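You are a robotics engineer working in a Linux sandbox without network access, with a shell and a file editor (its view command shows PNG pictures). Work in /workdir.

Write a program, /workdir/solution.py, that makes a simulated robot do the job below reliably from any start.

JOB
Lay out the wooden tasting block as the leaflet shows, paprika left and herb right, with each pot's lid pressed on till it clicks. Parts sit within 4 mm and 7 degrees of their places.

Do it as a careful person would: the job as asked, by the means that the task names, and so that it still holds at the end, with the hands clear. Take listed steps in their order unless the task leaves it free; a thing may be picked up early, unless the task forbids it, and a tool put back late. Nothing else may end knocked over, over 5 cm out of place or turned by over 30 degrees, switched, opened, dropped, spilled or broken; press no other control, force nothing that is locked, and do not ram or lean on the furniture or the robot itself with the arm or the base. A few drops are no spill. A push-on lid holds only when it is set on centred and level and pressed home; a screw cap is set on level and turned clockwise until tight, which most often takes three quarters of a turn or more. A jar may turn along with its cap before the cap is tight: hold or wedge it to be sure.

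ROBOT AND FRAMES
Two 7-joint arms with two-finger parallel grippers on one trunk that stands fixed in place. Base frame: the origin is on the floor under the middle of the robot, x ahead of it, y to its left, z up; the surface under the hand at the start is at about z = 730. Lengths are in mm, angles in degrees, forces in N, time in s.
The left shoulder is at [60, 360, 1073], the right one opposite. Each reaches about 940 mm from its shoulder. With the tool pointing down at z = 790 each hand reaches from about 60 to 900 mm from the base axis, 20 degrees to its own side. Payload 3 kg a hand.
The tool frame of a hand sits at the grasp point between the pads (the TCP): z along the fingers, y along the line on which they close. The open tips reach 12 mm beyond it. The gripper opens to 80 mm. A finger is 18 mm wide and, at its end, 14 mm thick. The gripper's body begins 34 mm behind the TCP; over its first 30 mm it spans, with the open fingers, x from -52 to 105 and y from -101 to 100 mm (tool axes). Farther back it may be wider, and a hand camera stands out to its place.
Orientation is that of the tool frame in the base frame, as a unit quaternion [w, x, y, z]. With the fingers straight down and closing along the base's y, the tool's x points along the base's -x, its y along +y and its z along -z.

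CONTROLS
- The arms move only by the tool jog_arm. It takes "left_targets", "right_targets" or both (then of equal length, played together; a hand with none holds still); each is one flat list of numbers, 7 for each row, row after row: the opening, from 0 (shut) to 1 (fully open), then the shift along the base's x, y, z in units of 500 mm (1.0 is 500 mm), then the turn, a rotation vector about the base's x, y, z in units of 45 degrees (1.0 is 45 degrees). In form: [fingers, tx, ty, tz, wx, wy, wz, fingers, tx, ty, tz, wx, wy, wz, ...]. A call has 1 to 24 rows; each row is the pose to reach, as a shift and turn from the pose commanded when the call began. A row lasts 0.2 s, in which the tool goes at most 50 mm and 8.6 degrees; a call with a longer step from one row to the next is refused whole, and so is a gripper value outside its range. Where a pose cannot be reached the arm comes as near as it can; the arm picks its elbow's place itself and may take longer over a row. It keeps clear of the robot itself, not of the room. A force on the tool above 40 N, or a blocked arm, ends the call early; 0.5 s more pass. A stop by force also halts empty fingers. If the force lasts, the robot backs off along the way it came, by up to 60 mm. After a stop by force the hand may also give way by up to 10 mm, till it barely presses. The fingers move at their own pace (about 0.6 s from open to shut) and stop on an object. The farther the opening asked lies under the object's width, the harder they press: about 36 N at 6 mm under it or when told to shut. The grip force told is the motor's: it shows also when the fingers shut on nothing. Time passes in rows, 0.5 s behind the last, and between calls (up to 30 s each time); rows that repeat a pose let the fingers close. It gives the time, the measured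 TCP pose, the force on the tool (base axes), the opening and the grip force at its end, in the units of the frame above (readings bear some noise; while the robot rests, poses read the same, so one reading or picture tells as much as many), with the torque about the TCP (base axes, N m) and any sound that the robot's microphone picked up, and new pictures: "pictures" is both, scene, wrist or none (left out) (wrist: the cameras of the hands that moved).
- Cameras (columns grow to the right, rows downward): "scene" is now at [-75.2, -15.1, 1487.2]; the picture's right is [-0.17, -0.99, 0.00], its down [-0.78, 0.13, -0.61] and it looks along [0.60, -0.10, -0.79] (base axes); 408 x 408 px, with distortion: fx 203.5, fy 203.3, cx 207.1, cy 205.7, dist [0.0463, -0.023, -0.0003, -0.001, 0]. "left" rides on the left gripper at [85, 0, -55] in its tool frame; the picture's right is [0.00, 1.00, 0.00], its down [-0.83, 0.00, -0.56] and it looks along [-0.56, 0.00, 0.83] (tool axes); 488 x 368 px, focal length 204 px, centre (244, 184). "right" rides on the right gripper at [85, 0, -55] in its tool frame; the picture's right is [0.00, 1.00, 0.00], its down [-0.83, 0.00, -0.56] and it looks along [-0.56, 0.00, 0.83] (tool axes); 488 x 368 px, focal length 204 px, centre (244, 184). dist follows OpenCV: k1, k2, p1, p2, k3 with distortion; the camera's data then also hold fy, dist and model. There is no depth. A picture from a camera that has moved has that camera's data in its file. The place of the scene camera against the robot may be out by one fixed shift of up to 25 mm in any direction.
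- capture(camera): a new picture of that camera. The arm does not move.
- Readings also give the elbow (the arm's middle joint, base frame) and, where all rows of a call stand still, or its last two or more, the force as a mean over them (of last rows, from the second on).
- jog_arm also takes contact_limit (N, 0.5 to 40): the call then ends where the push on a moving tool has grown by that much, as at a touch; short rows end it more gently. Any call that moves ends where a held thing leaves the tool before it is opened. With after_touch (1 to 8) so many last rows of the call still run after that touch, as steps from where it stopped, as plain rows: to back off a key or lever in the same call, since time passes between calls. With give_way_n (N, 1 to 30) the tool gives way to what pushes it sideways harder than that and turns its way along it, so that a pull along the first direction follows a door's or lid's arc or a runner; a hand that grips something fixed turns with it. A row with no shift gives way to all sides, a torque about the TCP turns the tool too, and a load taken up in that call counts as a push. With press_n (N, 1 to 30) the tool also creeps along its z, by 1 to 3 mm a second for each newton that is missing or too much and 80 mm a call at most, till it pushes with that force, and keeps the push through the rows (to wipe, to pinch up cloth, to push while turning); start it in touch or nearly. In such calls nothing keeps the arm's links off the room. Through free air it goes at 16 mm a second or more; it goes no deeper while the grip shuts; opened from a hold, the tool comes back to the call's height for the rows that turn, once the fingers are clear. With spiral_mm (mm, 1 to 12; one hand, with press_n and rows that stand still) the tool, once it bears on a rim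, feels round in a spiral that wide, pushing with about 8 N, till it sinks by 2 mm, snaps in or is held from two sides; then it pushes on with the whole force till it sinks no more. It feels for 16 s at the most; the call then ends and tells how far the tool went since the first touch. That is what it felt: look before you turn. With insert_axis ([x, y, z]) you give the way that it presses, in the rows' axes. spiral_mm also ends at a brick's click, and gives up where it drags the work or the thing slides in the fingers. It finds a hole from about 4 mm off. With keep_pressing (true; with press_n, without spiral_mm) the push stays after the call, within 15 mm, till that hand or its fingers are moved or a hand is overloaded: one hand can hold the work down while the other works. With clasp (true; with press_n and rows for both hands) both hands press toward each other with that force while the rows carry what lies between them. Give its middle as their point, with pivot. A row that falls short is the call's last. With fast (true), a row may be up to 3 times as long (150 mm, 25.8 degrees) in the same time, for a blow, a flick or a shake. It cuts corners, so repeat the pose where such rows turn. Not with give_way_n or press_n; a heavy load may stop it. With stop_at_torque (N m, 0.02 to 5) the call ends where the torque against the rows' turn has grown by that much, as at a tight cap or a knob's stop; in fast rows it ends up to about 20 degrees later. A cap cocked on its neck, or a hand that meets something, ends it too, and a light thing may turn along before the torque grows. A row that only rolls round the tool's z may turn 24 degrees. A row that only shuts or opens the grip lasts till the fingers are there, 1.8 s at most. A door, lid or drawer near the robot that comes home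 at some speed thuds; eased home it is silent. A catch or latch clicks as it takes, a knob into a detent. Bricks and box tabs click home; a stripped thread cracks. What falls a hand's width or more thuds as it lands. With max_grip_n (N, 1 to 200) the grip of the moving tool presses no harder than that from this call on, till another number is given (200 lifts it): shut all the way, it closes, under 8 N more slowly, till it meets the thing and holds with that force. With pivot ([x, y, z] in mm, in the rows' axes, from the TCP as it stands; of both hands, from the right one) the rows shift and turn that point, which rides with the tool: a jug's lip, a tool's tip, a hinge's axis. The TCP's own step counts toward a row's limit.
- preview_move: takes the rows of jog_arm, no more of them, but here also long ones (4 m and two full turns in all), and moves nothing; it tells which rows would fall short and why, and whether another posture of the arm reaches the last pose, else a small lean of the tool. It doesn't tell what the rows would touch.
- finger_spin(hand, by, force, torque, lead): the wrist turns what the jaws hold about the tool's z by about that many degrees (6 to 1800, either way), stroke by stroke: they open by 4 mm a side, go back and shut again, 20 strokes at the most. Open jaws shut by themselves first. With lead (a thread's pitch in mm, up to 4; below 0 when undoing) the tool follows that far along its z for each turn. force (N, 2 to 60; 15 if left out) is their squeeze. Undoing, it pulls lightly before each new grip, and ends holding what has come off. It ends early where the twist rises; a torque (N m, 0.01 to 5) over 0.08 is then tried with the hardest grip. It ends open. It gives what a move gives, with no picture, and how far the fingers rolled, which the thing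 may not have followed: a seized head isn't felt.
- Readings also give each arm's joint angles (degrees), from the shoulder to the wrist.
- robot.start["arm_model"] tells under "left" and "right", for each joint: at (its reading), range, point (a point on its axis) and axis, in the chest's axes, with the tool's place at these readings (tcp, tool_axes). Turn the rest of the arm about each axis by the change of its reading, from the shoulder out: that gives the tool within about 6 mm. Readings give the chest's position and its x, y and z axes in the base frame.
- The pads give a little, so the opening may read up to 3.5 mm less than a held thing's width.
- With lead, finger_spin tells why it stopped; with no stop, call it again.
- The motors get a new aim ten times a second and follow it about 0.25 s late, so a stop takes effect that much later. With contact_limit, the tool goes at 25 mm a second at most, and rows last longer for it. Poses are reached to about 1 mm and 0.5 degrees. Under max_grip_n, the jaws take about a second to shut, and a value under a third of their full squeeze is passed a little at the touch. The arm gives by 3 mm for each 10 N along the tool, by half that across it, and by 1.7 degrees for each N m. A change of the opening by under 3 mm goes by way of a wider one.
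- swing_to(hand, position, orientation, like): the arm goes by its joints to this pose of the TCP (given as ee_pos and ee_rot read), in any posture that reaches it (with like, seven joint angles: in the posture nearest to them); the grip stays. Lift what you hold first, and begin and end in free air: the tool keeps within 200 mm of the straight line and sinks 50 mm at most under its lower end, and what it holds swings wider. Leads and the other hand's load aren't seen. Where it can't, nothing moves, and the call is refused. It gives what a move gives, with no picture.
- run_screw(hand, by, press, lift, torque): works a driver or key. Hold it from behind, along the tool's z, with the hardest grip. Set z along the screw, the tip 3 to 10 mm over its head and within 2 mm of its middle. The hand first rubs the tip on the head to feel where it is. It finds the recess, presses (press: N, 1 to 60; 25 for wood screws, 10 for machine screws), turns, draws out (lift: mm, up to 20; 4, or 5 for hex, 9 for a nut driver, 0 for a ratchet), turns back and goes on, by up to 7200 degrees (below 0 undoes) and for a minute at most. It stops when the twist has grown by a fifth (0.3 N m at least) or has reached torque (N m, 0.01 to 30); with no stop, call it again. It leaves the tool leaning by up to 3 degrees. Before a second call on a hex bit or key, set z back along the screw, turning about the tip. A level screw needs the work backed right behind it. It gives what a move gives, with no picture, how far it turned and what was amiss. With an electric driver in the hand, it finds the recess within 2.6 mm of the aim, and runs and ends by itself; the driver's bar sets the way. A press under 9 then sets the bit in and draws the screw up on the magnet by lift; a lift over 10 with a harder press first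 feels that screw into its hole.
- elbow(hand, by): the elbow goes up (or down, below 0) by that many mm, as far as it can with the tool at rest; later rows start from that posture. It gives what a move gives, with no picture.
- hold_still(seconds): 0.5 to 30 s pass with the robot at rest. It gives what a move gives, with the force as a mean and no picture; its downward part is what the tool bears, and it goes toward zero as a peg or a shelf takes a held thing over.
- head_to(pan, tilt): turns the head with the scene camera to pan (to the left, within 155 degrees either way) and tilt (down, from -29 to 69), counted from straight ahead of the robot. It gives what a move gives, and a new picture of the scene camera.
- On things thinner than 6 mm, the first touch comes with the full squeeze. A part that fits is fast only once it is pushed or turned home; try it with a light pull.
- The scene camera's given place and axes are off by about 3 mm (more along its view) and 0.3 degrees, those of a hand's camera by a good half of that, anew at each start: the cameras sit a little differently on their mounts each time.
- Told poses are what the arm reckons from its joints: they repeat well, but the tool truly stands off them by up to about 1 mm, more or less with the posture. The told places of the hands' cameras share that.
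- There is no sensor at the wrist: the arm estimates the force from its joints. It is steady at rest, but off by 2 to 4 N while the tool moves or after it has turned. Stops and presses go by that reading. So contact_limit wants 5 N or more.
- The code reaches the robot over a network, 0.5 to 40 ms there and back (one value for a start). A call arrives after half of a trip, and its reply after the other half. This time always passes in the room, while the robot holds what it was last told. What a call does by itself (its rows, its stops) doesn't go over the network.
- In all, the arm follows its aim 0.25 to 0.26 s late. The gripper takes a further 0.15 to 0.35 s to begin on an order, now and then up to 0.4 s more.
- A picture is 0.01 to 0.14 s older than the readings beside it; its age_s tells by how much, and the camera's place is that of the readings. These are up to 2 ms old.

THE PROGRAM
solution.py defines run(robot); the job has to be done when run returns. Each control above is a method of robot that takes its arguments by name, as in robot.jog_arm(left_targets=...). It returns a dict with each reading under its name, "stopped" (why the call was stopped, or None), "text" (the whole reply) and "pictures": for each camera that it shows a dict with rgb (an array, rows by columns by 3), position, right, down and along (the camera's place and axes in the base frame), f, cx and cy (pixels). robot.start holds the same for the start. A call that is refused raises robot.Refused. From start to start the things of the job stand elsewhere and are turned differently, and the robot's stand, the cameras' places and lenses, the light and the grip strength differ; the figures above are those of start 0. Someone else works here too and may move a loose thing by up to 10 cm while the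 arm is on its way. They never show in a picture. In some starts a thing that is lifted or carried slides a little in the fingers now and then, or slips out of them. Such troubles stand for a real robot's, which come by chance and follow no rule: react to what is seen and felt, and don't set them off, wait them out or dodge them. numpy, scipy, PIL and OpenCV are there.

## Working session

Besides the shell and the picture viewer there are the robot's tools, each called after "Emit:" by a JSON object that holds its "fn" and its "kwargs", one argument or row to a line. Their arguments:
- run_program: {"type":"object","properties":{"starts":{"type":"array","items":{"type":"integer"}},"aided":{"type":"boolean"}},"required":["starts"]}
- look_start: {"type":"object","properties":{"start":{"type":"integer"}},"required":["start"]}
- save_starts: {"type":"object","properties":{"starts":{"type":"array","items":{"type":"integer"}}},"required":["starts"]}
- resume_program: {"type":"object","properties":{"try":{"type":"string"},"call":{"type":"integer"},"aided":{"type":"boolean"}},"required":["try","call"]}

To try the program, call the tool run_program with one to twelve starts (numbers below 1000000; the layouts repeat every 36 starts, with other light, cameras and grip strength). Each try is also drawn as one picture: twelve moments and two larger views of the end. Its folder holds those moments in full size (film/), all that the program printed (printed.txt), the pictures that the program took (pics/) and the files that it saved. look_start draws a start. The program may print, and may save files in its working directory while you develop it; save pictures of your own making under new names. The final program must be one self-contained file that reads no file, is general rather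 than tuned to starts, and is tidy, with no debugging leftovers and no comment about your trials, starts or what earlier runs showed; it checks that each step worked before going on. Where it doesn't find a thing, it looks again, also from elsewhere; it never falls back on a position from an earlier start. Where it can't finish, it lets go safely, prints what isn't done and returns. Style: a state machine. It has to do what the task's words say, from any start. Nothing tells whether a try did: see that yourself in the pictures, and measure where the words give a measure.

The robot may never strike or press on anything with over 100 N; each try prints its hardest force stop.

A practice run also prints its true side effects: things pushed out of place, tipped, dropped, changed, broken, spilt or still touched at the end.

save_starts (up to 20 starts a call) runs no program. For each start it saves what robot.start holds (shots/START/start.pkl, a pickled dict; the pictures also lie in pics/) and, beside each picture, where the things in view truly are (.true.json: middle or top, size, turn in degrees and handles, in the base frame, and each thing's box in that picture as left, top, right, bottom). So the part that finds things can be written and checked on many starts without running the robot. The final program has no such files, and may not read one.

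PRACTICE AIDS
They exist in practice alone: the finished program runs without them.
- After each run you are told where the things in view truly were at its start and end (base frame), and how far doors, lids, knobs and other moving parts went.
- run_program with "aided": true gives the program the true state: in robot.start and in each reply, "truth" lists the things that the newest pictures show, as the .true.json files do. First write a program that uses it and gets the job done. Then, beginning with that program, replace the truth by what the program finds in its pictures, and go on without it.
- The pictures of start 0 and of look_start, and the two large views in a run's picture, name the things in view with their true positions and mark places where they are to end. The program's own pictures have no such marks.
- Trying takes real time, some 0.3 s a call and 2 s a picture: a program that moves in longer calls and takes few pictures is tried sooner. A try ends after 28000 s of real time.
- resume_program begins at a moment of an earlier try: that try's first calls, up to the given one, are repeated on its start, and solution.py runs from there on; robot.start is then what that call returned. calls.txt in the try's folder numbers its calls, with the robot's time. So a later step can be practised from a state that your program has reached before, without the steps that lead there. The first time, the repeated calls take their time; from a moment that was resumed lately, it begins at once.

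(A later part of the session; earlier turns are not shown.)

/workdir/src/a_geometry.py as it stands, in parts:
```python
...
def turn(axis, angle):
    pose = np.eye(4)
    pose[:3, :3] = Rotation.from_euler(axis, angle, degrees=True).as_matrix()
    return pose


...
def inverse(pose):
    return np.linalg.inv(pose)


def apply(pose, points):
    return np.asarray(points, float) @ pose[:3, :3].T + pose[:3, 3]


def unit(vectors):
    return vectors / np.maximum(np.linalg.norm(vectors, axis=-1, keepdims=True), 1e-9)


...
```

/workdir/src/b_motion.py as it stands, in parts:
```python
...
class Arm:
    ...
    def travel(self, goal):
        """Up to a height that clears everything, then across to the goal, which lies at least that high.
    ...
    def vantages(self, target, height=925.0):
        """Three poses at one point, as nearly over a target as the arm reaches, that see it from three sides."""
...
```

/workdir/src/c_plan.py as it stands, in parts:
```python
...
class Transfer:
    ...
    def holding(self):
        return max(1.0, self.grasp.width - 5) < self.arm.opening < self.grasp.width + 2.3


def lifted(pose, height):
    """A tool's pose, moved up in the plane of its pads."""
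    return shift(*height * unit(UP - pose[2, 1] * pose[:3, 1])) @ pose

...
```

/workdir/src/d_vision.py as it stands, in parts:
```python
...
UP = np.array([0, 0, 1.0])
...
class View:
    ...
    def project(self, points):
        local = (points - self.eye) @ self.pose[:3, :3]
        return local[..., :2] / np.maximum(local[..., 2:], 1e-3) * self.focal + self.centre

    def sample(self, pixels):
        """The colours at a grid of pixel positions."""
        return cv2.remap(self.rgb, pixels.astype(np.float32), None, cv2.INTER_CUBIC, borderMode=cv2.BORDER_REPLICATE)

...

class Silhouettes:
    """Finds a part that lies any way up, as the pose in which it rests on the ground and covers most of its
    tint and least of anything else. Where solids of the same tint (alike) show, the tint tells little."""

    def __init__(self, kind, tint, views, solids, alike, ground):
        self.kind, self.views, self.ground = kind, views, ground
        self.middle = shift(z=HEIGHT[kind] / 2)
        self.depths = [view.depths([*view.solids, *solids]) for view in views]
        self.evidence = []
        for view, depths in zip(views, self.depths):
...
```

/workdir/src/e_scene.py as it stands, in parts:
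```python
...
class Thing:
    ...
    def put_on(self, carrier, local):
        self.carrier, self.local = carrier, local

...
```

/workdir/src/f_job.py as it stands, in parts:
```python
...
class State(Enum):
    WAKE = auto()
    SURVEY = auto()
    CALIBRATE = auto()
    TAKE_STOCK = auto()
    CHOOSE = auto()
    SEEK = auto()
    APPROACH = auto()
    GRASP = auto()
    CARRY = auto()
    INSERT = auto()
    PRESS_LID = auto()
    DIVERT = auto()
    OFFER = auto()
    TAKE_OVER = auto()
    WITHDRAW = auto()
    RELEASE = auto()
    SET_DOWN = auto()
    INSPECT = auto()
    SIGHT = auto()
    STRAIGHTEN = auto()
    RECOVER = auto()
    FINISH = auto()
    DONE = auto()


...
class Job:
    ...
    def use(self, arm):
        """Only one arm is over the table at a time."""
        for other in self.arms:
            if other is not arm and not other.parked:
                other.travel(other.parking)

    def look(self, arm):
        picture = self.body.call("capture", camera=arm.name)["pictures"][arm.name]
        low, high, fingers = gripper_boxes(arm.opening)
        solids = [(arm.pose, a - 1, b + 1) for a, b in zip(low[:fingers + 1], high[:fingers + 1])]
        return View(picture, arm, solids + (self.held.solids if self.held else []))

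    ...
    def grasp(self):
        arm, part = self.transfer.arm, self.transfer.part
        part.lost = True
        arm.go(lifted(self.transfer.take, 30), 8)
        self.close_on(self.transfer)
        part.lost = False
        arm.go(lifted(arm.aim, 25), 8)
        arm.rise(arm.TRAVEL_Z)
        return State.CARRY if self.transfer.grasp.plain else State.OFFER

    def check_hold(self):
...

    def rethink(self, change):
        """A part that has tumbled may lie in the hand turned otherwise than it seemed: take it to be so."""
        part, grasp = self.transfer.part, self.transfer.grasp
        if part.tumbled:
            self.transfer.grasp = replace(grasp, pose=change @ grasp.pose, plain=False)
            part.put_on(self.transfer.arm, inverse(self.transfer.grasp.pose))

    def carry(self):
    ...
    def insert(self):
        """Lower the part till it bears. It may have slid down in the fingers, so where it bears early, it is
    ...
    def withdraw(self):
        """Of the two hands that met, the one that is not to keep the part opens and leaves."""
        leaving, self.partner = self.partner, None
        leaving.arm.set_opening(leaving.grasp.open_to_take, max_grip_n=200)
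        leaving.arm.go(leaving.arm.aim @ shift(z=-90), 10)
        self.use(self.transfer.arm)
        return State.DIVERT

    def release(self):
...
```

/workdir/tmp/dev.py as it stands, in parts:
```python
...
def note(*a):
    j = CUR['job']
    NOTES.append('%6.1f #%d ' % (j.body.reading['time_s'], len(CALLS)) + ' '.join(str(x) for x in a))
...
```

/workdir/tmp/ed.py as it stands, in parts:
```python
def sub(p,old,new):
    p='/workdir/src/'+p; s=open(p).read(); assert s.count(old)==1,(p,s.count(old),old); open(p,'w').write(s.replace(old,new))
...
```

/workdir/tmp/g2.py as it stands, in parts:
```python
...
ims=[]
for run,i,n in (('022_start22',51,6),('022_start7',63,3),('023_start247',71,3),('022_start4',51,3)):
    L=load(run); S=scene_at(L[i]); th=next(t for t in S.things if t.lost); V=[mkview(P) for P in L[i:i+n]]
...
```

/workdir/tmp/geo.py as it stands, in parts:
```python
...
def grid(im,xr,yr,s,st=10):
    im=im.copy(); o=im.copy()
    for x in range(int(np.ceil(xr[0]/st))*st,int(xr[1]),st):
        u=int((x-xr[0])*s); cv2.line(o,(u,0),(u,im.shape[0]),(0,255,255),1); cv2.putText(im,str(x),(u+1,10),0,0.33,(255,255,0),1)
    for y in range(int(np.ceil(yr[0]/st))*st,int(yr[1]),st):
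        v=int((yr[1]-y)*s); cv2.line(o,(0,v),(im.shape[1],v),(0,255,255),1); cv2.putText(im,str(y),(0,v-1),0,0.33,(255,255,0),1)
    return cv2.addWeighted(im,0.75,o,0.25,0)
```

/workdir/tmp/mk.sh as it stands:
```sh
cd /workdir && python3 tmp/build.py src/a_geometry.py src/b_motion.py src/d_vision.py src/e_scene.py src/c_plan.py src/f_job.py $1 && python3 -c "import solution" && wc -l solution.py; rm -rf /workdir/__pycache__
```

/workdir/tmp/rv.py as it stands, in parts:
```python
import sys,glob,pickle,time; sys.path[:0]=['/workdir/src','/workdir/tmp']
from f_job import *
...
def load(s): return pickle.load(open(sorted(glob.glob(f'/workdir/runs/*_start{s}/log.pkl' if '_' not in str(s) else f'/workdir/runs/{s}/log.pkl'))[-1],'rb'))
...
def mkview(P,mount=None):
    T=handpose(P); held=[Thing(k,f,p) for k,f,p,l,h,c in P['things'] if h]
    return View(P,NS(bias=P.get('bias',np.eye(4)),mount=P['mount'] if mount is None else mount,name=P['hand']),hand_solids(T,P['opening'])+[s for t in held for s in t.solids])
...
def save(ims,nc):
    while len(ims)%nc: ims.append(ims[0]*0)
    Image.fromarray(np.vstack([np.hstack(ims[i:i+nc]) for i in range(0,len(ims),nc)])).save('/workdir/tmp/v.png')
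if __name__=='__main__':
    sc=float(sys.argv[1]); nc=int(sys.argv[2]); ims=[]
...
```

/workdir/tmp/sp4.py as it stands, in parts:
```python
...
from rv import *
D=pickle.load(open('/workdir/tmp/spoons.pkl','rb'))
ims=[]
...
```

```bash
cd /workdir; cat > tmp/sp5.py <<'E'
import sys; sys.path.insert(0,'/workdir/tmp')
from rv import *
D=pickle.load(open('/workdir/tmp/spoons.pkl','rb'))
V=[]
for P in D:
    p=next(p for k,f,p,l,h,c in P['things'] if h); V.append((P,p,mkview(P)))
def score(v,p,zs,lo,hi):
    ys=np.arange(-6,6.01,0.25); Y,Z=np.meshgrid(ys,zs)
    c=np.log(v.sample(v.project(apply(p,np.stack([0*Y,Y,Z],-1)))).clip(0)+15)
    g=np.linalg.norm(np.gradient(c,axis=1),axis=2)
    g=np.median(g,0)
    return np.log(g[(ys>=-hi)&(ys<=-lo)].max()/g[(ys>=lo)&(ys<=hi)].max())
def strip(P,p,v,s):
    ys,zs=np.meshgrid(np.linspace(-12,12,96),np.linspace(95,40,220))
    im=v.sample(v.project(apply(p,np.stack([0*ys,ys,zs],-1)))).clip(0,255).astype(np.uint8)
    im[:10,48]=im[-10:,48]=255,0,0
    cv2.putText(im,f"{P['run'][1:3]}_{P['run'][9:]} {s:.1f}",(2,12),0,0.4,(255,255,0),1); return im
if __name__=='__main__':
  for zs,lo,hi in [(np.arange(72,80.),2,4),(np.arange(72,80.),1.75,4.5),(np.arange(74,82.),2,4),(np.arange(70,78.),2.25,4)]:
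    s=np.array([score(v,p,zs,lo,hi) for P,p,v in V])
    print(zs[[0,-1]],lo,hi,np.percentile(s,[0,2,5,10,50,90]),(s<0).sum())
  s=np.array([score(v,p,np.arange(72,80.),2,4) for P,p,v in V])
  save([strip(*V[i],s[i]) for i in np.argsort(s)[:48]],16)
E
python3 tmp/sp5.py
```

```text
[72. 79.] 2 4 [-2.19 -1.58 -1.21 -0.48  1.17  3.22] 74
[72. 79.] 1.75 4.5 [-2.08 -0.74 -0.34 -0.1   0.82  2.91] 51
[74. 81.] 2 4 [-2.28 -1.45 -1.09 -0.52  1.72  3.64] 67
[70. 77.] 2.25 4 [-3.82 -2.   -1.56 -1.06  1.11  3.1 ] 98
```

View /workdir/tmp/v.png

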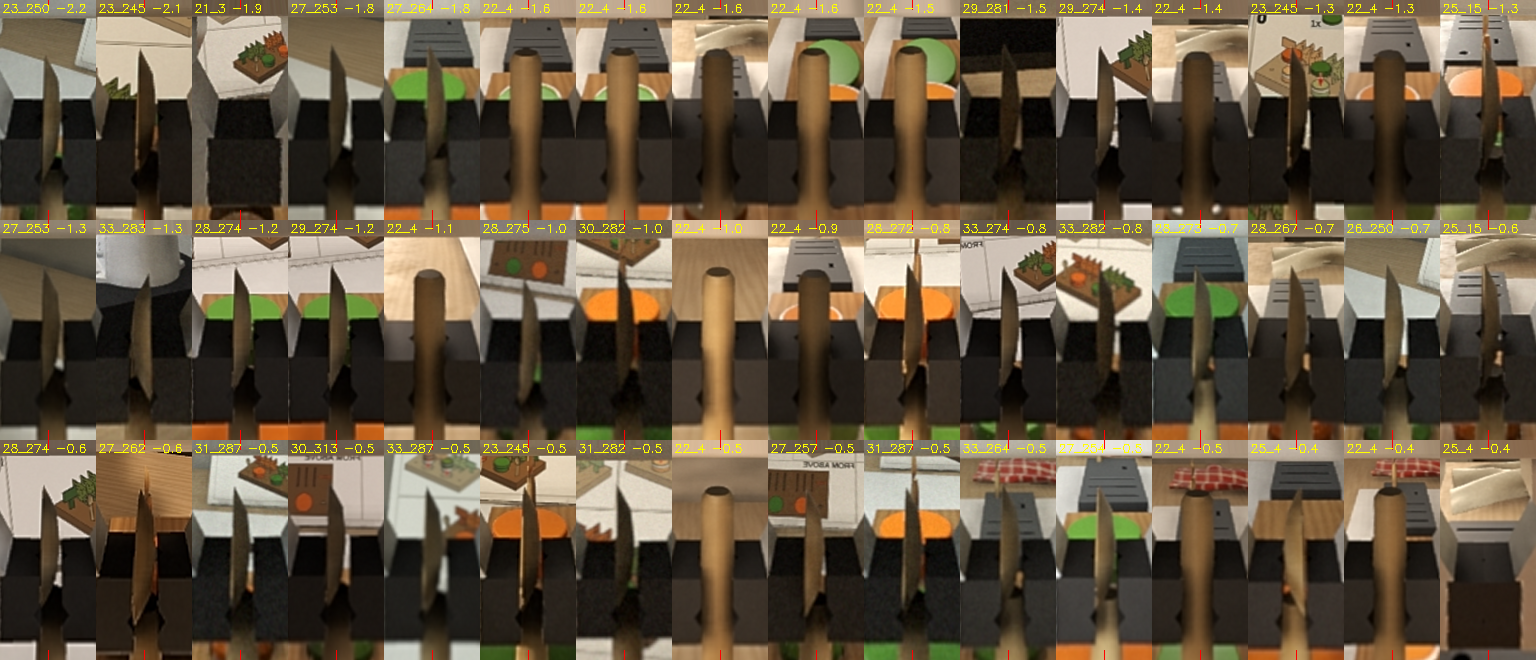

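```bash
cd /workdir; cat > tmp/sp6.py <<'E'
import sys; sys.path.insert(0,'/workdir/tmp')
from sp5 import *
V=[x for x in V if x[0]['opening']>4 and x[0]['run'] not in('022_start4',)]
def score(v,p,depth=3.5,half=14.5,cap=0.25,umin=0.35,both=1):
    u=np.linspace(-0.97,0.97,40); u=u[np.abs(u)>umin]
    y0,z0=[a.reshape(-1,1) for a in np.meshgrid(np.arange(-3,3.01,0.25),np.arange(-3,3.1,1.0))]
    out=[]
    for side in (1,-1):
        def edge(y):
            c=[np.log(v.sample(v.project(apply(p,np.stack([0*y,side*(y+d),68+z0+half*u+0*y],-1)))).clip(0)+15) for d in (-0.4,0.4)]
            return np.minimum(np.linalg.norm(c[0]-c[1],axis=2),cap)/cap
        back=edge(y0-2+depth*(1-u**2)); rim=edge(y0-2+0*u)
        out.append((back+both*rim).mean(1).max())
    return out[0]-out[1]
for kw in [{},dict(cap=0.5),dict(cap=1),dict(cap=0.5,umin=0),dict(cap=0.5,depth=3),dict(cap=0.5,depth=4),dict(cap=0.5,half=15.5),dict(cap=0.5,half=13.5),dict(cap=0.5,both=0.5)]:
    s=np.array([score(v,p,**kw) for P,p,v in V])
    print(kw,np.percentile(s,[0,2,5,10,50,90]),(s<0).sum(),len(s))
s=np.array([score(v,p,cap=0.5) for P,p,v in V])
save([strip(*V[i],10*s[i]) for i in np.argsort(s)[:32]],16)
E
python3 tmp/sp6.py
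```

```text
{} [-0.2  -0.03 -0.01  0.03  0.13  0.22] 21 338
{'cap': 0.5} [-0.24 -0.07 -0.01  0.04  0.18  0.32] 24 338
{'cap': 1} [-0.29 -0.11 -0.05  0.02  0.2   0.34] 25 338
{'cap': 0.5, 'umin': 0} [-0.18 -0.08 -0.04  0.03  0.18  0.29] 21 338
{'cap': 0.5, 'depth': 3} [-0.16 -0.14 -0.09 -0.04  0.14  0.27] 49 338
{'cap': 0.5, 'depth': 4} [-0.32 -0.07  0.02  0.1   0.26  0.37] 14 338
{'cap': 0.5, 'half': 15.5} [-0.24 -0.08  0.01  0.06  0.23  0.38] 17 338
{'cap': 0.5, 'half': 13.5} [-0.18 -0.08 -0.04  0.01  0.16  0.29] 33 338
{'cap': 0.5, 'both': 0.5} [-0.25 -0.06 -0.01  0.03  0.13  0.22] 20 338
```

View /workdir/tmp/v.png

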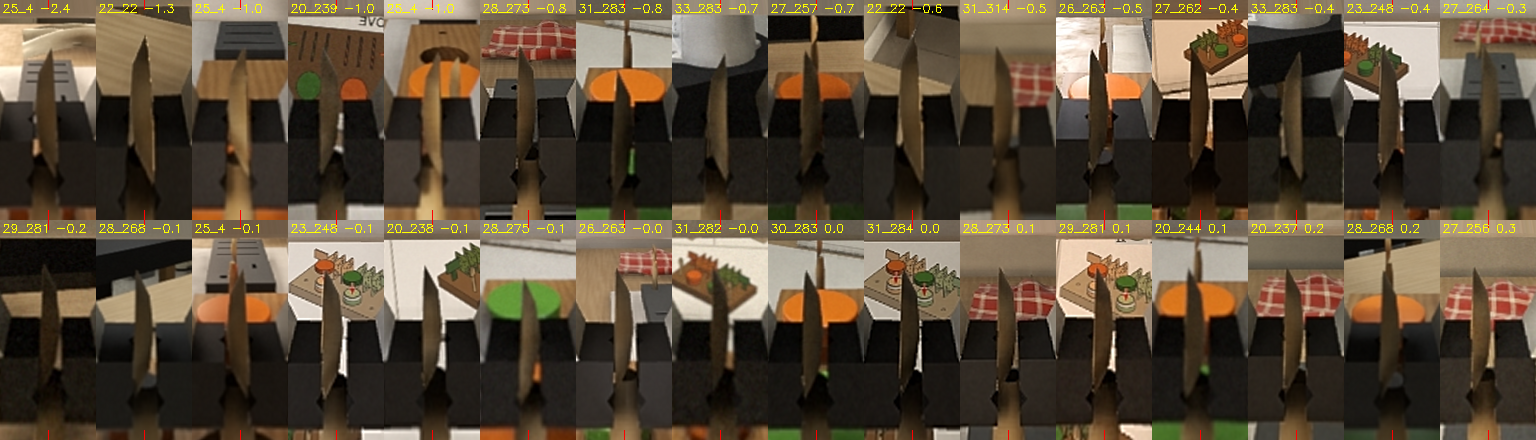

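```bash
cd /workdir; cat > tmp/sp6.py <<'E'
import sys; sys.path.insert(0,'/workdir/tmp')
from sp5 import *
V=[x for x in V if x[0]['opening']>4 and x[0]['run'] not in('022_start4',)]
lab=np.array([-1 if (P['run'],P['i']) in [('033_start283',94),('033_start283',95),('022_start22',110),('022_start22',111),('025_start4',124),('025_start4',125),('025_start4',138),('025_start4',139),('025_start4',143),('025_start4',144)] else 1 for P,p,v in V])
def score(v,p,depth=4,half=15.5,cap=0.5,power=2,n=30,ry=2.5,rz=3,d=0.4):
    u=np.linspace(-0.95,0.95,n)
    y0,z0=[a.reshape(-1,1) for a in np.meshgrid(np.arange(-ry,ry+.01,0.25),np.arange(-rz,rz+.1,1.0))]
    y=y0-2.5+np.r_[0*u,depth*(1-np.abs(u)**power)]; z=z0+68+half*np.r_[u,u]
    out=[]
    for side in (1,-1):
        c=[np.log(v.sample(v.project(apply(p,np.stack([0*y,side*(y+e),z],-1)))).clip(0)+15) for e in (-d,d)]
        out.append(np.minimum(np.linalg.norm(c[0]-c[1],axis=2),cap).mean(1).max()/cap)
    return out[0]-out[1]
if __name__=='__main__':
  for kw in [{},dict(power=3),dict(power=4),dict(power=3,depth=3.5),dict(power=4,depth=3.5),dict(depth=4.5),dict(power=3,half=14.5),dict(half=16.5),dict(power=3,cap=0.3),dict(power=3,d=0.6),dict(power=3,ry=1.5),dict(power=3,rz=6)]:
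    s=np.array([score(v,p,**kw) for P,p,v in V])*lab
    print(kw,np.percentile(s,[0,2,5,10,50,90]),(s<0).sum(),len(s),s[lab<0])
E
python3 tmp/sp6.py
```

```text
{} [-0.09 -0.03  0.03  0.06  0.14  0.21] 12 338 [ 0.03  0.11  0.07 -0.02  0.13  0.08 -0.06  0.14  0.13]
{'power': 3} [-0.13 -0.01  0.03  0.07  0.17  0.23] 10 338 [ 0.03  0.13  0.13 -0.    0.1   0.14  0.01  0.22  0.19]
{'power': 4} [-0.12  0.01  0.03  0.07  0.15  0.21] 5 338 [0.   0.09 0.09 0.03 0.08 0.14 0.01 0.22 0.19]
{'power': 3, 'depth': 3.5} [-0.1  -0.02  0.02  0.05  0.13  0.2 ] 13 338 [ 0.09  0.05  0.04  0.01  0.09  0.13 -0.05  0.07  0.1 ]
{'power': 4, 'depth': 3.5} [-0.11 -0.02  0.02  0.05  0.13  0.19] 12 338 [ 0.06  0.06  0.09  0.01  0.07  0.12 -0.02  0.08  0.13]
{'depth': 4.5} [-0.08  0.    0.05  0.07  0.16  0.23] 6 338 [ 0.06  0.1   0.06  0.02  0.13  0.07 -0.01  0.23  0.17]
{'power': 3, 'half': 14.5} [-0.06 -0.01  0.02  0.05  0.13  0.2 ] 11 338 [ 0.03  0.13  0.1   0.02  0.12  0.09 -0.01  0.14  0.14]
{'half': 16.5} [-0.1  -0.    0.04  0.08  0.16  0.24] 8 338 [ 0.08  0.13  0.1  -0.02  0.11  0.19  0.    0.17  0.14]
{'power': 3, 'cap': 0.3} [-0.09  0.01  0.03  0.05  0.13  0.19] 4 338 [0.01 0.06 0.15 0.02 0.08 0.13 0.03 0.14 0.15]
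{'power': 3, 'd': 0.6} [-0.07  0.    0.03  0.05  0.13  0.19] 6 338 [ 0.    0.09  0.08 -0.03  0.1   0.11  0.01  0.2   0.17]
{'power': 3, 'ry': 1.5} [-0.13  0.    0.05  0.09  0.18  0.29] 7 338 [ 0.03  0.13  0.13 -0.    0.1   0.14  0.01  0.22  0.19]
{'power': 3, 'rz': 6} [-0.13 -0.    0.04  0.07  0.16  0.22] 10 338 [-0.01  0.12  0.13 -0.    0.1   0.13  0.01  0.19  0.18]
```

```bash
cd /workdir; cat > tmp/sp7.py <<'E'
import sys; sys.path.insert(0,'/workdir/tmp')
from sp6 import *
def bowl_match(view, pose, depth=4.2, a=14, b=11, cap=0.3, power=3):
    middle = 69 * UP
    lengthwise = unit(np.cross([0, 1.0, 0], apply(inverse(pose), view.eye) - middle))
    shares = np.linspace(-0.95, 0.95, 30)
    lengths = np.tile(shares, 2) * np.linalg.norm(lengthwise * [b, 0, a])
    depths = np.r_[0 * shares, depth * (1 - np.abs(shares) ** power)] - 2.5
    aside, ahead = (grid.reshape(-1, 1, 1) for grid in np.meshgrid(np.linspace(-2, 2, 17), np.linspace(-4, 4, 9)))
    points = middle + (lengths[:, None] + ahead) * lengthwise
    inner, outer = (np.log(view.sample(view.project(apply(pose, points + (depths[:, None] + aside + step) * [0, 1, 0]))).clip(0) + 15)
                    for step in (-0.4, 0.4))
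    return np.linalg.norm(inner - outer, axis=2).clip(0, cap).mean(1).max()
for kw in [{},dict(depth=4.6),dict(a=13),dict(a=15),dict(cap=0.2),dict(cap=0.5),dict(power=4),dict(power=2.5,depth=4.5)]:
    s=np.array([bowl_match(v,p,**kw)-bowl_match(v,p@turn('z',180),**kw) for P,p,v in V])*lab/kw.get('cap',0.3)
    pair=[s[i]+s[i+1] for i in range(len(s)-1) if V[i][0]['run']==V[i+1][0]['run'] and V[i][0]['i']+1==V[i+1][0]['i']]
    print(kw,np.percentile(s,[0,2,5,10,50,90]),(s<0).sum(),len(s),s[lab<0],np.sort(pair)[:4])
E
python3 tmp/sp7.py
```

```text
{} [-0.09  0.02  0.04  0.06  0.13  0.19] 2 338 [0.01 0.08 0.11 0.02 0.07 0.15 0.02 0.16 0.07] [0.02 0.07 0.08 0.09]
{'depth': 4.6} [-0.09  0.02  0.04  0.06  0.12  0.18] 1 338 [0.1  0.12 0.1  0.04 0.06 0.14 0.04 0.16 0.1 ] [0.01 0.08 0.1  0.1 ]
{'a': 13} [-0.05  0.01  0.03  0.04  0.1   0.16] 3 338 [ 0.05  0.11  0.08  0.04  0.08  0.1  -0.    0.13  0.05] [0.03 0.03 0.05 0.07]
{'a': 15} [-0.09  0.03  0.05  0.06  0.13  0.21] 2 338 [0.06 0.18 0.08 0.02 0.07 0.16 0.02 0.2  0.14] [-0.01  0.02  0.07  0.09]
{'cap': 0.2} [-0.07  0.01  0.02  0.04  0.08  0.14] 2 338 [-0.    0.08  0.1   0.04  0.04  0.13  0.03  0.08  0.06] [0.04 0.05 0.07 0.07]
{'cap': 0.5} [-0.11  0.03  0.05  0.09  0.17  0.24] 3 338 [ 0.04  0.1   0.05 -0.01  0.11  0.16 -0.    0.21  0.13] [-0.06  0.05  0.1   0.11]
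{'power': 4} [-0.07  0.02  0.03  0.05  0.11  0.17] 3 338 [0.03 0.15 0.08 0.04 0.07 0.14 0.01 0.11 0.07] [0.01 0.04 0.07 0.08]
{'power': 2.5, 'depth': 4.5} [-0.08  0.03  0.04  0.06  0.13  0.19] 1 338 [0.06 0.12 0.11 0.02 0.07 0.14 0.03 0.14 0.11] [0.02 0.08 0.09 0.1 ]
```

```bash
cd /workdir/tmp; cat ed.py; cat dropfix.py; cat mkdrop.sh; cat build.py
```

```text
def sub(p,old,new):
    p='/workdir/src/'+p; s=open(p).read(); assert s.count(old)==1,(p,s.count(old),old); open(p,'w').write(s.replace(old,new))
def between(p,a,b,new):
    p='/workdir/src/'+p; s=open(p).read(); i=s.index(a); j=s.index(b,i) if b else len(s); open(p,'w').write(s[:i]+new+s[j:])
_carry = Job.carry
def _dc(self):
    t = self.transfer; arm, part = t.arm, t.part
    if not hasattr(self, 'rng'):
        self.rng = np.random.default_rng(int(abs(self.scene.block.pose[0, 3] * 1000))); self.n = self.rng.integers(EVERY); self.seen = set()
    if part in self.seen: return _carry(self)
    self.seen.add(part); self.n += 1
    if part.kind in KINDS and self.n % EVERY == 0:
        f = self.rng.choice([0, 0, self.rng.uniform(0.1, 0.5), self.rng.uniform(0.5, 1.0)])
        way = arm.route(arm.above(t.put))
        if f: arm.travel(way[int(f * 7.99)][0])
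        arm.asked_opening = t.grasp.open_to_take
        d = np.r_[self.rng.normal(0, 8, 2), 10]
        arm.jog([shift(*(d * k)) @ arm.aim for k in (1, 2, 3)])
        note('DROP', part, 'f %.2f' % f, 'pic', len(LOG))
        arm.set_opening(0.0)
        if self.rng.random() < 0.6: raise Setback('practice drop of the %s' % part)
    return _carry(self)
Job.carry = _dc
EVERY, KINDS = 1, ('pot', 'lid', 'spoon')
# usage: mkdrop.sh "EVERY, KINDS"
cd /workdir; cat tmp/dev.py > tmp/drop.py; grep -v '^EVERY' tmp/dropfix.py >> tmp/drop.py; echo "EVERY, KINDS = $1" >> tmp/drop.py; sh tmp/mk.sh tmp/drop.py
import sys,re
files=sys.argv[1:]
out=[]
for f in files:
    s=open(f).read()
    s=re.sub(r'^from [a-z]_\w+ import \*\n','',s,flags=re.M)
    out.append(s.strip('\n'))
open('/workdir/solution.py','w').write('\n\n\n'.join(out)+'\n')
```

```bash
cd /workdir/tmp; cp -r ../src src_v4; python3 - <<'E'
from ed import *
sub('d_vision.py','''class Silhouettes:
''','''def bowl_match(view, pose):
    """How well a spoon that is seen edge-on shows the outline of its bowl: a straight rim and a rounded back."""
    middle, across = 69 * UP, np.array([0, 1.0, 0])
    along = unit(np.cross(across, apply(inverse(pose), view.eye) - middle))
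    shares = np.linspace(-0.95, 0.95, 30)
    lengths = np.tile(shares, 2) * np.linalg.norm(along * [11, 0, 14])
    depths = np.r_[0 * shares, 4.5 * (1 - np.abs(shares) ** 2.5)] - 2.5
    outline = middle + np.outer(lengths, along) + np.outer(depths, across)
    outlines = np.array([outline + a * along + b * across for a, b in product(range(-4, 5), np.linspace(-2, 2, 17))])
    inner, outer = (view.sample(view.project(apply(pose, outlines + side * across))).clip(0) for side in (-0.4, 0.4))
    return np.linalg.norm(np.log((inner + 15) / (outer + 15)), axis=2).clip(0, 0.3).mean(1).max()


class Silhouettes:
''')
sub('c_plan.py','''        return max(1.0, self.grasp.width - 5) < self.arm.opening < self.grasp.width + 2.3
''','''        return max(1.0, self.grasp.width - 5) < self.arm.opening < self.grasp.width + 2.3

    @property
    def may_face_back(self):
        return self.part.kind == "spoon" and self.part.tumbled and self.grasp.plain
''')
sub('f_job.py','''    GRASP = auto()
''','''    GRASP = auto()
    CHECK_BOWL = auto()
''')
sub('f_job.py','''        return State.CARRY if self.transfer.grasp.plain else State.OFFER
''','''        if self.transfer.may_face_back:
            return State.CHECK_BOWL
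        return State.CARRY if self.transfer.grasp.plain else State.OFFER
''')
sub('f_job.py','''    def rethink(self, change):''','''    def rethink(self, change, plain=False):''')
sub('f_job.py','''pose=change @ grasp.pose, plain=False)
            part.put_on(self.transfer.arm, inverse(self.transfer.grasp.pose))
''','''pose=change @ grasp.pose, plain=plain)
            part.put_on(self.transfer.arm, inverse(self.transfer.grasp.pose))

    def check_bowl(self):
        """Tell which way the spoon in the hand faces, from its bowl's outline before three backgrounds."""
        arm, spoon, match = self.transfer.arm, self.transfer.part, 0.0
        for pose in arm.vantages(self.scene.block.pose):
            arm.travel(pose)
            view = self.look(arm)
            match += bowl_match(view, spoon.pose) - bowl_match(view, spoon.pose @ turn("z", 180))
        if match < 0:
            self.rethink(turn("z", 180), plain=True)
        return State.DIVERT
''')
sub('f_job.py','''        self.use(self.transfer.arm)
        return State.DIVERT
''','''        self.use(self.transfer.arm)
        return State.CHECK_BOWL if self.transfer.may_face_back else State.DIVERT
''')
E
cat >> dev.py <<'E'
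_bm = bowl_match
def bowl_match(view, pose):
    r = _bm(view, pose); note('    bowl %.3f' % r); return r
E
cd ..; sh tmp/mkdrop.sh "1, ('spoon',)"; cat runs/033_start283/calls.txt | sed -n 370,382p; sed -n 1,12p runs/033_start283/printed.txt
```

```text
2100 solution.py
370 542.8 s hold_still
371 542.9 s capture
372 544.9 s jog_arm
373 544.9 s capture
374 546.1 s jog_arm
375 548.7 s jog_arm
376 551.4 s jog_arm
377 553.6 s jog_arm
378 555.3 s jog_arm
379 555.4 s capture
380 557.2 s jog_arm
381 558.3 s jog_arm
382 560.4 s swing_to
CARRY: the right arm was stopped: stopped (right hand): the held thing left the tool; the commanded pose is now the measured one
Done: every part is in its place, and both lids clicked.
```

Emit:
{"fn": "run_program", "kwargs": {
  "starts": [216,218,227,230,246,250],
  "aided": true
}}

```text
start 216: the program ran to its end; ended at 899 s after 595 calls; force stops 0; side effects: none; picture: runs/034_start216/film.png
truly, at the start (base frame, mm): tasting block middle [630.0, -197.0, 752.0], turned -143.0 degrees; paprika cracker middle [625.0, -393.0, 777.0], turned -90.0 degrees; paprika cracker middle [625.0, 79.0, 777.0], turned -90.0 degrees; paprika cracker middle [625.0, -449.0, 777.0], turned -90.0 degrees; paprika dip pot middle [833.0, -109.0, 759.0], turned 61.0 degrees; tasting spoon middle [607.0, -27.0, 785.0], turned -90.0 degrees; paprika sign middle [643.0, -494.0, 776.0], turned -90.0 degrees; herb cracker middle [625.0, 107.0, 777.0], turned -90.0 degrees; herb cracker middle [625.0, -421.0, 777.0], turned -90.0 degrees; herb cracker middle [625.0, 51.0, 777.0], turned -90.0 degrees; herb dip pot middle [759.0, -515.0, 759.0], turned -117.0 degrees; tasting spoon middle [607.0, -527.0, 785.0], turned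 -90.0 degrees; herb sign middle [643.0, 6.0, 776.0], turned -90.0 degrees; orange pot lid middle [837.0, -534.0, 746.0], turned -167.0 degrees; green pot lid middle [778.0, 41.0, 746.0], turned 125.0 degrees; slotted holder middle [625.0, 40.0, 750.0], turned -90.0 degrees
truly, at the end (base frame, mm): tasting block middle [630.0, -197.0, 752.0], turned -143.0 degrees; paprika cracker middle [668.0, -211.0, 779.0], turned -143.0 degrees; paprika cracker middle [710.0, -181.0, 779.0], turned -143.0 degrees; paprika cracker middle [689.0, -196.0, 779.0], turned -143.0 degrees; paprika dip pot middle [643.0, -140.0, 765.0], turned 19.0 degrees; tasting spoon middle [564.0, 11.0, 744.0], turned -175.0 degrees; paprika sign middle [737.0, -161.0, 778.0], turned -143.0 degrees; herb cracker middle [633.0, -238.0, 779.0], turned -143.0 degrees; herb cracker middle [612.0, -253.0, 779.0], turned -143.0 degrees; herb cracker middle [590.0, -269.0, 780.0], turned -143.0 degrees; herb dip pot middle [571.0, -193.0, 765.0], turned 19.0 degrees; tasting spoon middle [593.0, -565.0, 753.0], turned -174.0 degrees; herb sign middle [564.0, -289.0, 778.0], turned -143.0 degrees; orange pot lid middle [643.0, -140.0, 783.0], turned 166.0 degrees; green pot lid middle [571.0, -193.0, 783.0], turned 102.0 degrees; slotted holder middle [625.0, -460.0, 750.0], turned -90.0 degrees
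CARRY: the spoon slipped out
CARRY: the spoon slipped out
Not done: 1 x paprika spoon, 1 x herb spoon

start 218: the program ran to its end; ended at 767 s after 534 calls; force stops 0; side effects: none; picture: runs/034_start218/film.png
truly, at the start (base frame, mm): tasting block middle [705.0, -110.0, 752.0], turned -90.0 degrees; paprika cracker middle [675.0, -293.0, 777.0], turned -90.0 degrees; paprika cracker middle [675.0, 179.0, 777.0], turned -90.0 degrees; paprika cracker middle [675.0, -349.0, 777.0], turned -90.0 degrees; paprika dip pot middle [861.0, 53.0, 759.0], turned 28.0 degrees; tasting spoon middle [657.0, 73.0, 785.0], turned -90.0 degrees; paprika sign middle [693.0, -394.0, 776.0], turned -90.0 degrees; herb cracker middle [675.0, 207.0, 777.0], turned -90.0 degrees; herb cracker middle [675.0, -321.0, 777.0], turned -90.0 degrees; herb cracker middle [675.0, 151.0, 777.0], turned -90.0 degrees; herb dip pot middle [798.0, -292.0, 759.0], turned 47.0 degrees; tasting spoon middle [657.0, -427.0, 785.0], turned -90.0 degrees; herb sign middle [693.0, 106.0, 776.0], turned -90.0 degrees; orange pot lid middle [868.0, -347.0, 746.0], turned 90.0 degrees; green pot lid middle [779.0, 199.0, 746.0], turned 50.0 degrees; slotted holder middle [675.0, 140.0, 750.0], turned -90.0 degrees
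truly, at the end (base frame, mm): tasting block middle [705.0, -110.0, 752.0], turned -90.0 degrees; paprika cracker middle [740.0, -89.0, 779.0], turned -90.0 degrees; paprika cracker middle [740.0, -37.0, 779.0], turned -90.0 degrees; paprika cracker middle [739.0, -63.0, 779.0], turned -90.0 degrees; paprika dip pot middle [667.0, -66.0, 765.0], turned -1.0 degrees; tasting spoon middle [666.0, -5.0, 787.0], turned -88.0 degrees; paprika sign middle [741.0, -2.0, 778.0], turned -90.0 degrees; herb cracker middle [740.0, -185.0, 779.0], turned -90.0 degrees; herb cracker middle [740.0, -133.0, 779.0], turned -90.0 degrees; herb cracker middle [740.0, -159.0, 779.0], turned -90.0 degrees; herb dip pot middle [668.0, -156.0, 765.0], turned -119.0 degrees; tasting spoon middle [667.0, -214.0, 787.0], turned -86.0 degrees; herb sign middle [741.0, -218.0, 778.0], turned -90.0 degrees; orange pot lid middle [667.0, -66.0, 783.0], turned 115.0 degrees; green pot lid middle [668.0, -156.0, 783.0], turned 52.0 degrees; slotted holder middle [675.0, -360.0, 750.0], turned -90.0 degrees
CARRY: the spoon slipped out
CARRY: the spoon slipped out
Done: every part is in its place, and both lids clicked.

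start 227: the program ran to its end; ended at 865 s after 608 calls; force stops 0; side effects: none; picture: runs/034_start227/film.png
truly, at the start (base frame, mm): tasting block middle [677.0, -67.0, 752.0], turned -87.0 degrees; paprika cracker middle [725.0, -243.0, 777.0], turned -90.0 degrees; paprika cracker middle [725.0, 229.0, 777.0], turned -90.0 degrees; paprika cracker middle [725.0, -299.0, 777.0], turned -90.0 degrees; paprika dip pot middle [928.0, 160.0, 759.0], turned -102.0 degrees; tasting spoon middle [707.0, 123.0, 785.0], turned -90.0 degrees; paprika sign middle [743.0, -344.0, 776.0], turned -90.0 degrees; herb cracker middle [725.0, 257.0, 777.0], turned -90.0 degrees; herb cracker middle [725.0, -271.0, 777.0], turned -90.0 degrees; herb cracker middle [725.0, 201.0, 777.0], turned -90.0 degrees; herb dip pot middle [912.0, -272.0, 759.0], turned 7.0 degrees; tasting spoon middle [707.0, -377.0, 785.0], turned -90.0 degrees; herb sign middle [743.0, 156.0, 776.0], turned -90.0 degrees; orange pot lid middle [900.0, -403.0, 746.0], turned 144.0 degrees; green pot lid middle [838.0, 251.0, 746.0], turned 61.0 degrees; slotted holder middle [725.0, 190.0, 750.0], turned -90.0 degrees
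truly, at the end (base frame, mm): tasting block middle [677.0, -67.0, 752.0], turned -87.0 degrees; paprika cracker middle [711.0, -41.0, 780.0], turned -87.0 degrees; paprika cracker middle [709.0, 11.0, 780.0], turned -87.0 degrees; paprika cracker middle [710.0, -18.0, 779.0], turned -88.0 degrees; paprika dip pot middle [638.0, -22.0, 765.0], turned -38.0 degrees; tasting spoon middle [634.0, 35.0, 787.0], turned -87.0 degrees; paprika sign middle [707.0, 42.0, 778.0], turned -87.0 degrees; herb cracker middle [714.0, -112.0, 779.0], turned -87.0 degrees; herb cracker middle [713.0, -88.0, 779.0], turned -87.0 degrees; herb cracker middle [715.0, -139.0, 779.0], turned -87.0 degrees; herb dip pot middle [642.0, -112.0, 765.0], turned 39.0 degrees; tasting spoon middle [645.0, -170.0, 787.0], turned -87.0 degrees; herb sign middle [717.0, -172.0, 778.0], turned -88.0 degrees; orange pot lid middle [638.0, -22.0, 783.0], turned 177.0 degrees; green pot lid middle [642.0, -112.0, 783.0], turned 59.0 degrees; slotted holder middle [725.0, -310.0, 750.0], turned -90.0 degrees
CARRY: practice drop of the spoon
CARRY: practice drop of the spoon
Done: every part is in its place, and both lids clicked.

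start 230: the program ran to its end; ended at 936 s after 625 calls; force stops 0; side effects: none; picture: runs/034_start230/film.png
truly, at the start (base frame, mm): tasting block middle [718.0, -84.0, 752.0], turned -175.0 degrees; paprika cracker middle [675.0, -293.0, 777.0], turned -90.0 degrees; paprika cracker middle [675.0, 179.0, 777.0], turned -90.0 degrees; paprika cracker middle [675.0, -349.0, 777.0], turned -90.0 degrees; paprika dip pot middle [883.0, 48.0, 759.0], turned -62.0 degrees; tasting spoon middle [657.0, 73.0, 785.0], turned -90.0 degrees; paprika sign middle [693.0, -394.0, 776.0], turned -90.0 degrees; herb cracker middle [675.0, 207.0, 777.0], turned -90.0 degrees; herb cracker middle [675.0, -321.0, 777.0], turned -90.0 degrees; herb cracker middle [675.0, 151.0, 777.0], turned -90.0 degrees; herb dip pot middle [800.0, -350.0, 759.0], turned -23.0 degrees; tasting spoon middle [657.0, -427.0, 785.0], turned -90.0 degrees; herb sign middle [693.0, 106.0, 776.0], turned -90.0 degrees; orange pot lid middle [821.0, -459.0, 746.0], turned -113.0 degrees; green pot lid middle [808.0, 203.0, 746.0], turned 39.0 degrees; slotted holder middle [675.0, 140.0, 750.0], turned -90.0 degrees
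truly, at the end (base frame, mm): tasting block middle [718.0, -84.0, 752.0], turned -175.0 degrees; paprika cracker middle [743.0, -118.0, 779.0], turned -175.0 degrees; paprika cracker middle [795.0, -114.0, 779.0], turned -175.0 degrees; paprika cracker middle [769.0, -116.0, 779.0], turned -175.0 degrees; tasting spoon middle [819.0, -37.0, 787.0], turned -170.0 degrees; paprika sign middle [829.0, -110.0, 778.0], turned -175.0 degrees; herb cracker middle [673.0, -122.0, 779.0], turned -175.0 degrees; herb cracker middle [699.0, -121.0, 779.0], turned -175.0 degrees; herb cracker middle [647.0, -124.0, 779.0], turned -175.0 degrees; herb dip pot middle [670.0, -50.0, 765.0], turned 63.0 degrees; tasting spoon middle [611.0, -55.0, 787.0], turned -175.0 degrees; herb sign middle [614.0, -130.0, 778.0], turned -175.0 degrees; orange pot lid middle [760.0, -42.0, 783.0], turned -36.0 degrees; green pot lid middle [670.0, -50.0, 783.0], turned -13.0 degrees; slotted holder middle [675.0, -360.0, 750.0], turned -90.0 degrees; red cloth middle [740.0, -614.0, 735.0], its own corners [[875.0, -543.0, 731.0], [868.0, -689.0, 731.0], [617.0, -714.0, 731.0], [610.0, -578.0, 731.0]], 56% lying open
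CARRY: practice drop of the spoon
CARRY: the spoon slipped out
Done: every part is in its place, and both lids clicked.

start 246: the program ran to its end; ended at 814 s after 558 calls; force stops 1, the hardest at 40 N; side effects: none; picture: runs/034_start246/film.png
truly, at the start (base frame, mm): tasting block middle [705.0, -90.0, 752.0], turned -172.0 degrees; paprika cracker middle [675.0, -293.0, 777.0], turned -90.0 degrees; paprika cracker middle [675.0, 179.0, 777.0], turned -90.0 degrees; paprika cracker middle [675.0, -349.0, 777.0], turned -90.0 degrees; paprika dip pot middle [880.0, 54.0, 759.0], turned 177.0 degrees; tasting spoon middle [657.0, 73.0, 785.0], turned -90.0 degrees; paprika sign middle [693.0, -394.0, 776.0], turned -90.0 degrees; herb cracker middle [675.0, 207.0, 777.0], turned -90.0 degrees; herb cracker middle [675.0, -321.0, 777.0], turned -90.0 degrees; herb cracker middle [675.0, 151.0, 777.0], turned -90.0 degrees; herb dip pot middle [829.0, -372.0, 759.0], turned -13.0 degrees; tasting spoon middle [657.0, -427.0, 785.0], turned -90.0 degrees; herb sign middle [693.0, 106.0, 776.0], turned -90.0 degrees; orange pot lid middle [785.0, -450.0, 746.0], turned 81.0 degrees; green pot lid middle [895.0, 212.0, 746.0], turned 66.0 degrees; slotted holder middle [675.0, 140.0, 750.0], turned -90.0 degrees
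truly, at the end (base frame, mm): tasting block middle [705.0, -90.0, 752.0], turned -172.0 degrees; paprika cracker middle [732.0, -123.0, 779.0], turned -172.0 degrees; paprika cracker middle [784.0, -115.0, 779.0], turned -172.0 degrees; paprika cracker middle [758.0, -119.0, 779.0], turned -172.0 degrees; tasting spoon middle [803.0, -37.0, 787.0], turned -172.0 degrees; paprika sign middle [818.0, -110.0, 778.0], turned -172.0 degrees; herb cracker middle [662.0, -131.0, 779.0], turned -172.0 degrees; herb cracker middle [688.0, -128.0, 779.0], turned -172.0 degrees; herb cracker middle [636.0, -135.0, 779.0], turned -172.0 degrees; herb sign middle [602.0, -139.0, 778.0], turned -172.0 degrees; orange pot lid middle [745.0, -46.0, 783.0], turned 173.0 degrees; green pot lid middle [656.0, -59.0, 783.0], turned 26.0 degrees; slotted holder middle [675.0, -360.0, 750.0], turned -90.0 degrees; red cloth middle [740.0, -614.0, 735.0], its own corners [[875.0, -543.0, 731.0], [868.0, -689.0, 731.0], [617.0, -714.0, 731.0], [610.0, -578.0, 731.0]], 56% lying open; cream cloth middle [757.0, 400.0, 739.0], its own corners [[634.0, 305.0, 731.0], [641.0, 456.0, 731.0], [879.0, 501.0, 731.0], [878.0, 340.0, 731.0]], 43% lying open; spice jar middle [420.0, -573.0, 1340.0], turned 168.0 degrees
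CARRY: the spoon slipped out
GRASP: the fingers did not close on the spoon
CARRY: practice drop of the spoon
Done: every part is in its place, and both lids clicked.

start 250: the program ran to its end; ended at 905 s after 581 calls; force stops 1, the hardest at 40 N; side effects: none; picture: runs/034_start250/film.png
truly, at the start (base frame, mm): tasting block middle [656.0, -119.0, 752.0], turned -36.0 degrees; paprika cracker middle [675.0, -293.0, 777.0], turned -90.0 degrees; paprika cracker middle [675.0, 179.0, 777.0], turned -90.0 degrees; paprika cracker middle [675.0, -349.0, 777.0], turned -90.0 degrees; paprika dip pot middle [876.0, -4.0, 759.0], turned -62.0 degrees; tasting spoon middle [657.0, 73.0, 785.0], turned -90.0 degrees; paprika sign middle [693.0, -394.0, 776.0], turned -90.0 degrees; herb cracker middle [675.0, 207.0, 777.0], turned -90.0 degrees; herb cracker middle [675.0, -321.0, 777.0], turned -90.0 degrees; herb cracker middle [675.0, 151.0, 777.0], turned -90.0 degrees; herb dip pot middle [850.0, -210.0, 759.0], turned -156.0 degrees; tasting spoon middle [657.0, -427.0, 785.0], turned -90.0 degrees; herb sign middle [693.0, 106.0, 776.0], turned -90.0 degrees; orange pot lid middle [765.0, -306.0, 746.0], turned -38.0 degrees; green pot lid middle [794.0, 119.0, 746.0], turned 79.0 degrees; spice jar middle [420.0, -573.0, 1340.0], turned 168.0 degrees
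truly, at the end (base frame, mm): tasting block middle [656.0, -119.0, 752.0], turned -36.0 degrees; paprika cracker middle [659.0, -78.0, 779.0], turned -36.0 degrees; paprika cracker middle [617.0, -46.0, 779.0], turned -36.0 degrees; paprika cracker middle [638.0, -61.0, 779.0], turned -36.0 degrees; paprika dip pot middle [597.0, -122.0, 765.0], turned 100.0 degrees; tasting spoon middle [549.0, -88.0, 787.0], turned -36.0 degrees; paprika sign middle [589.0, -26.0, 778.0], turned -36.0 degrees; herb cracker middle [695.0, -103.0, 779.0], turned -36.0 degrees; herb cracker middle [715.0, -119.0, 779.0], turned -36.0 degrees; herb cracker middle [736.0, -134.0, 779.0], turned -36.0 degrees; herb dip pot middle [670.0, -175.0, 765.0], turned -108.0 degrees; tasting spoon middle [650.0, -105.0, 783.0], turned 26.0 degrees; herb sign middle [764.0, -155.0, 778.0], turned -36.0 degrees; orange pot lid middle [597.0, -122.0, 783.0], turned -4.0 degrees; green pot lid middle [670.0, -175.0, 783.0], turned 103.0 degrees; slotted holder middle [675.0, -360.0, 750.0], turned -90.0 degrees
CARRY: practice drop of the spoon
CARRY: the spoon slipped out
GRASP: the fingers did not close on the spoon
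Not done: 1 x herb spoon
```

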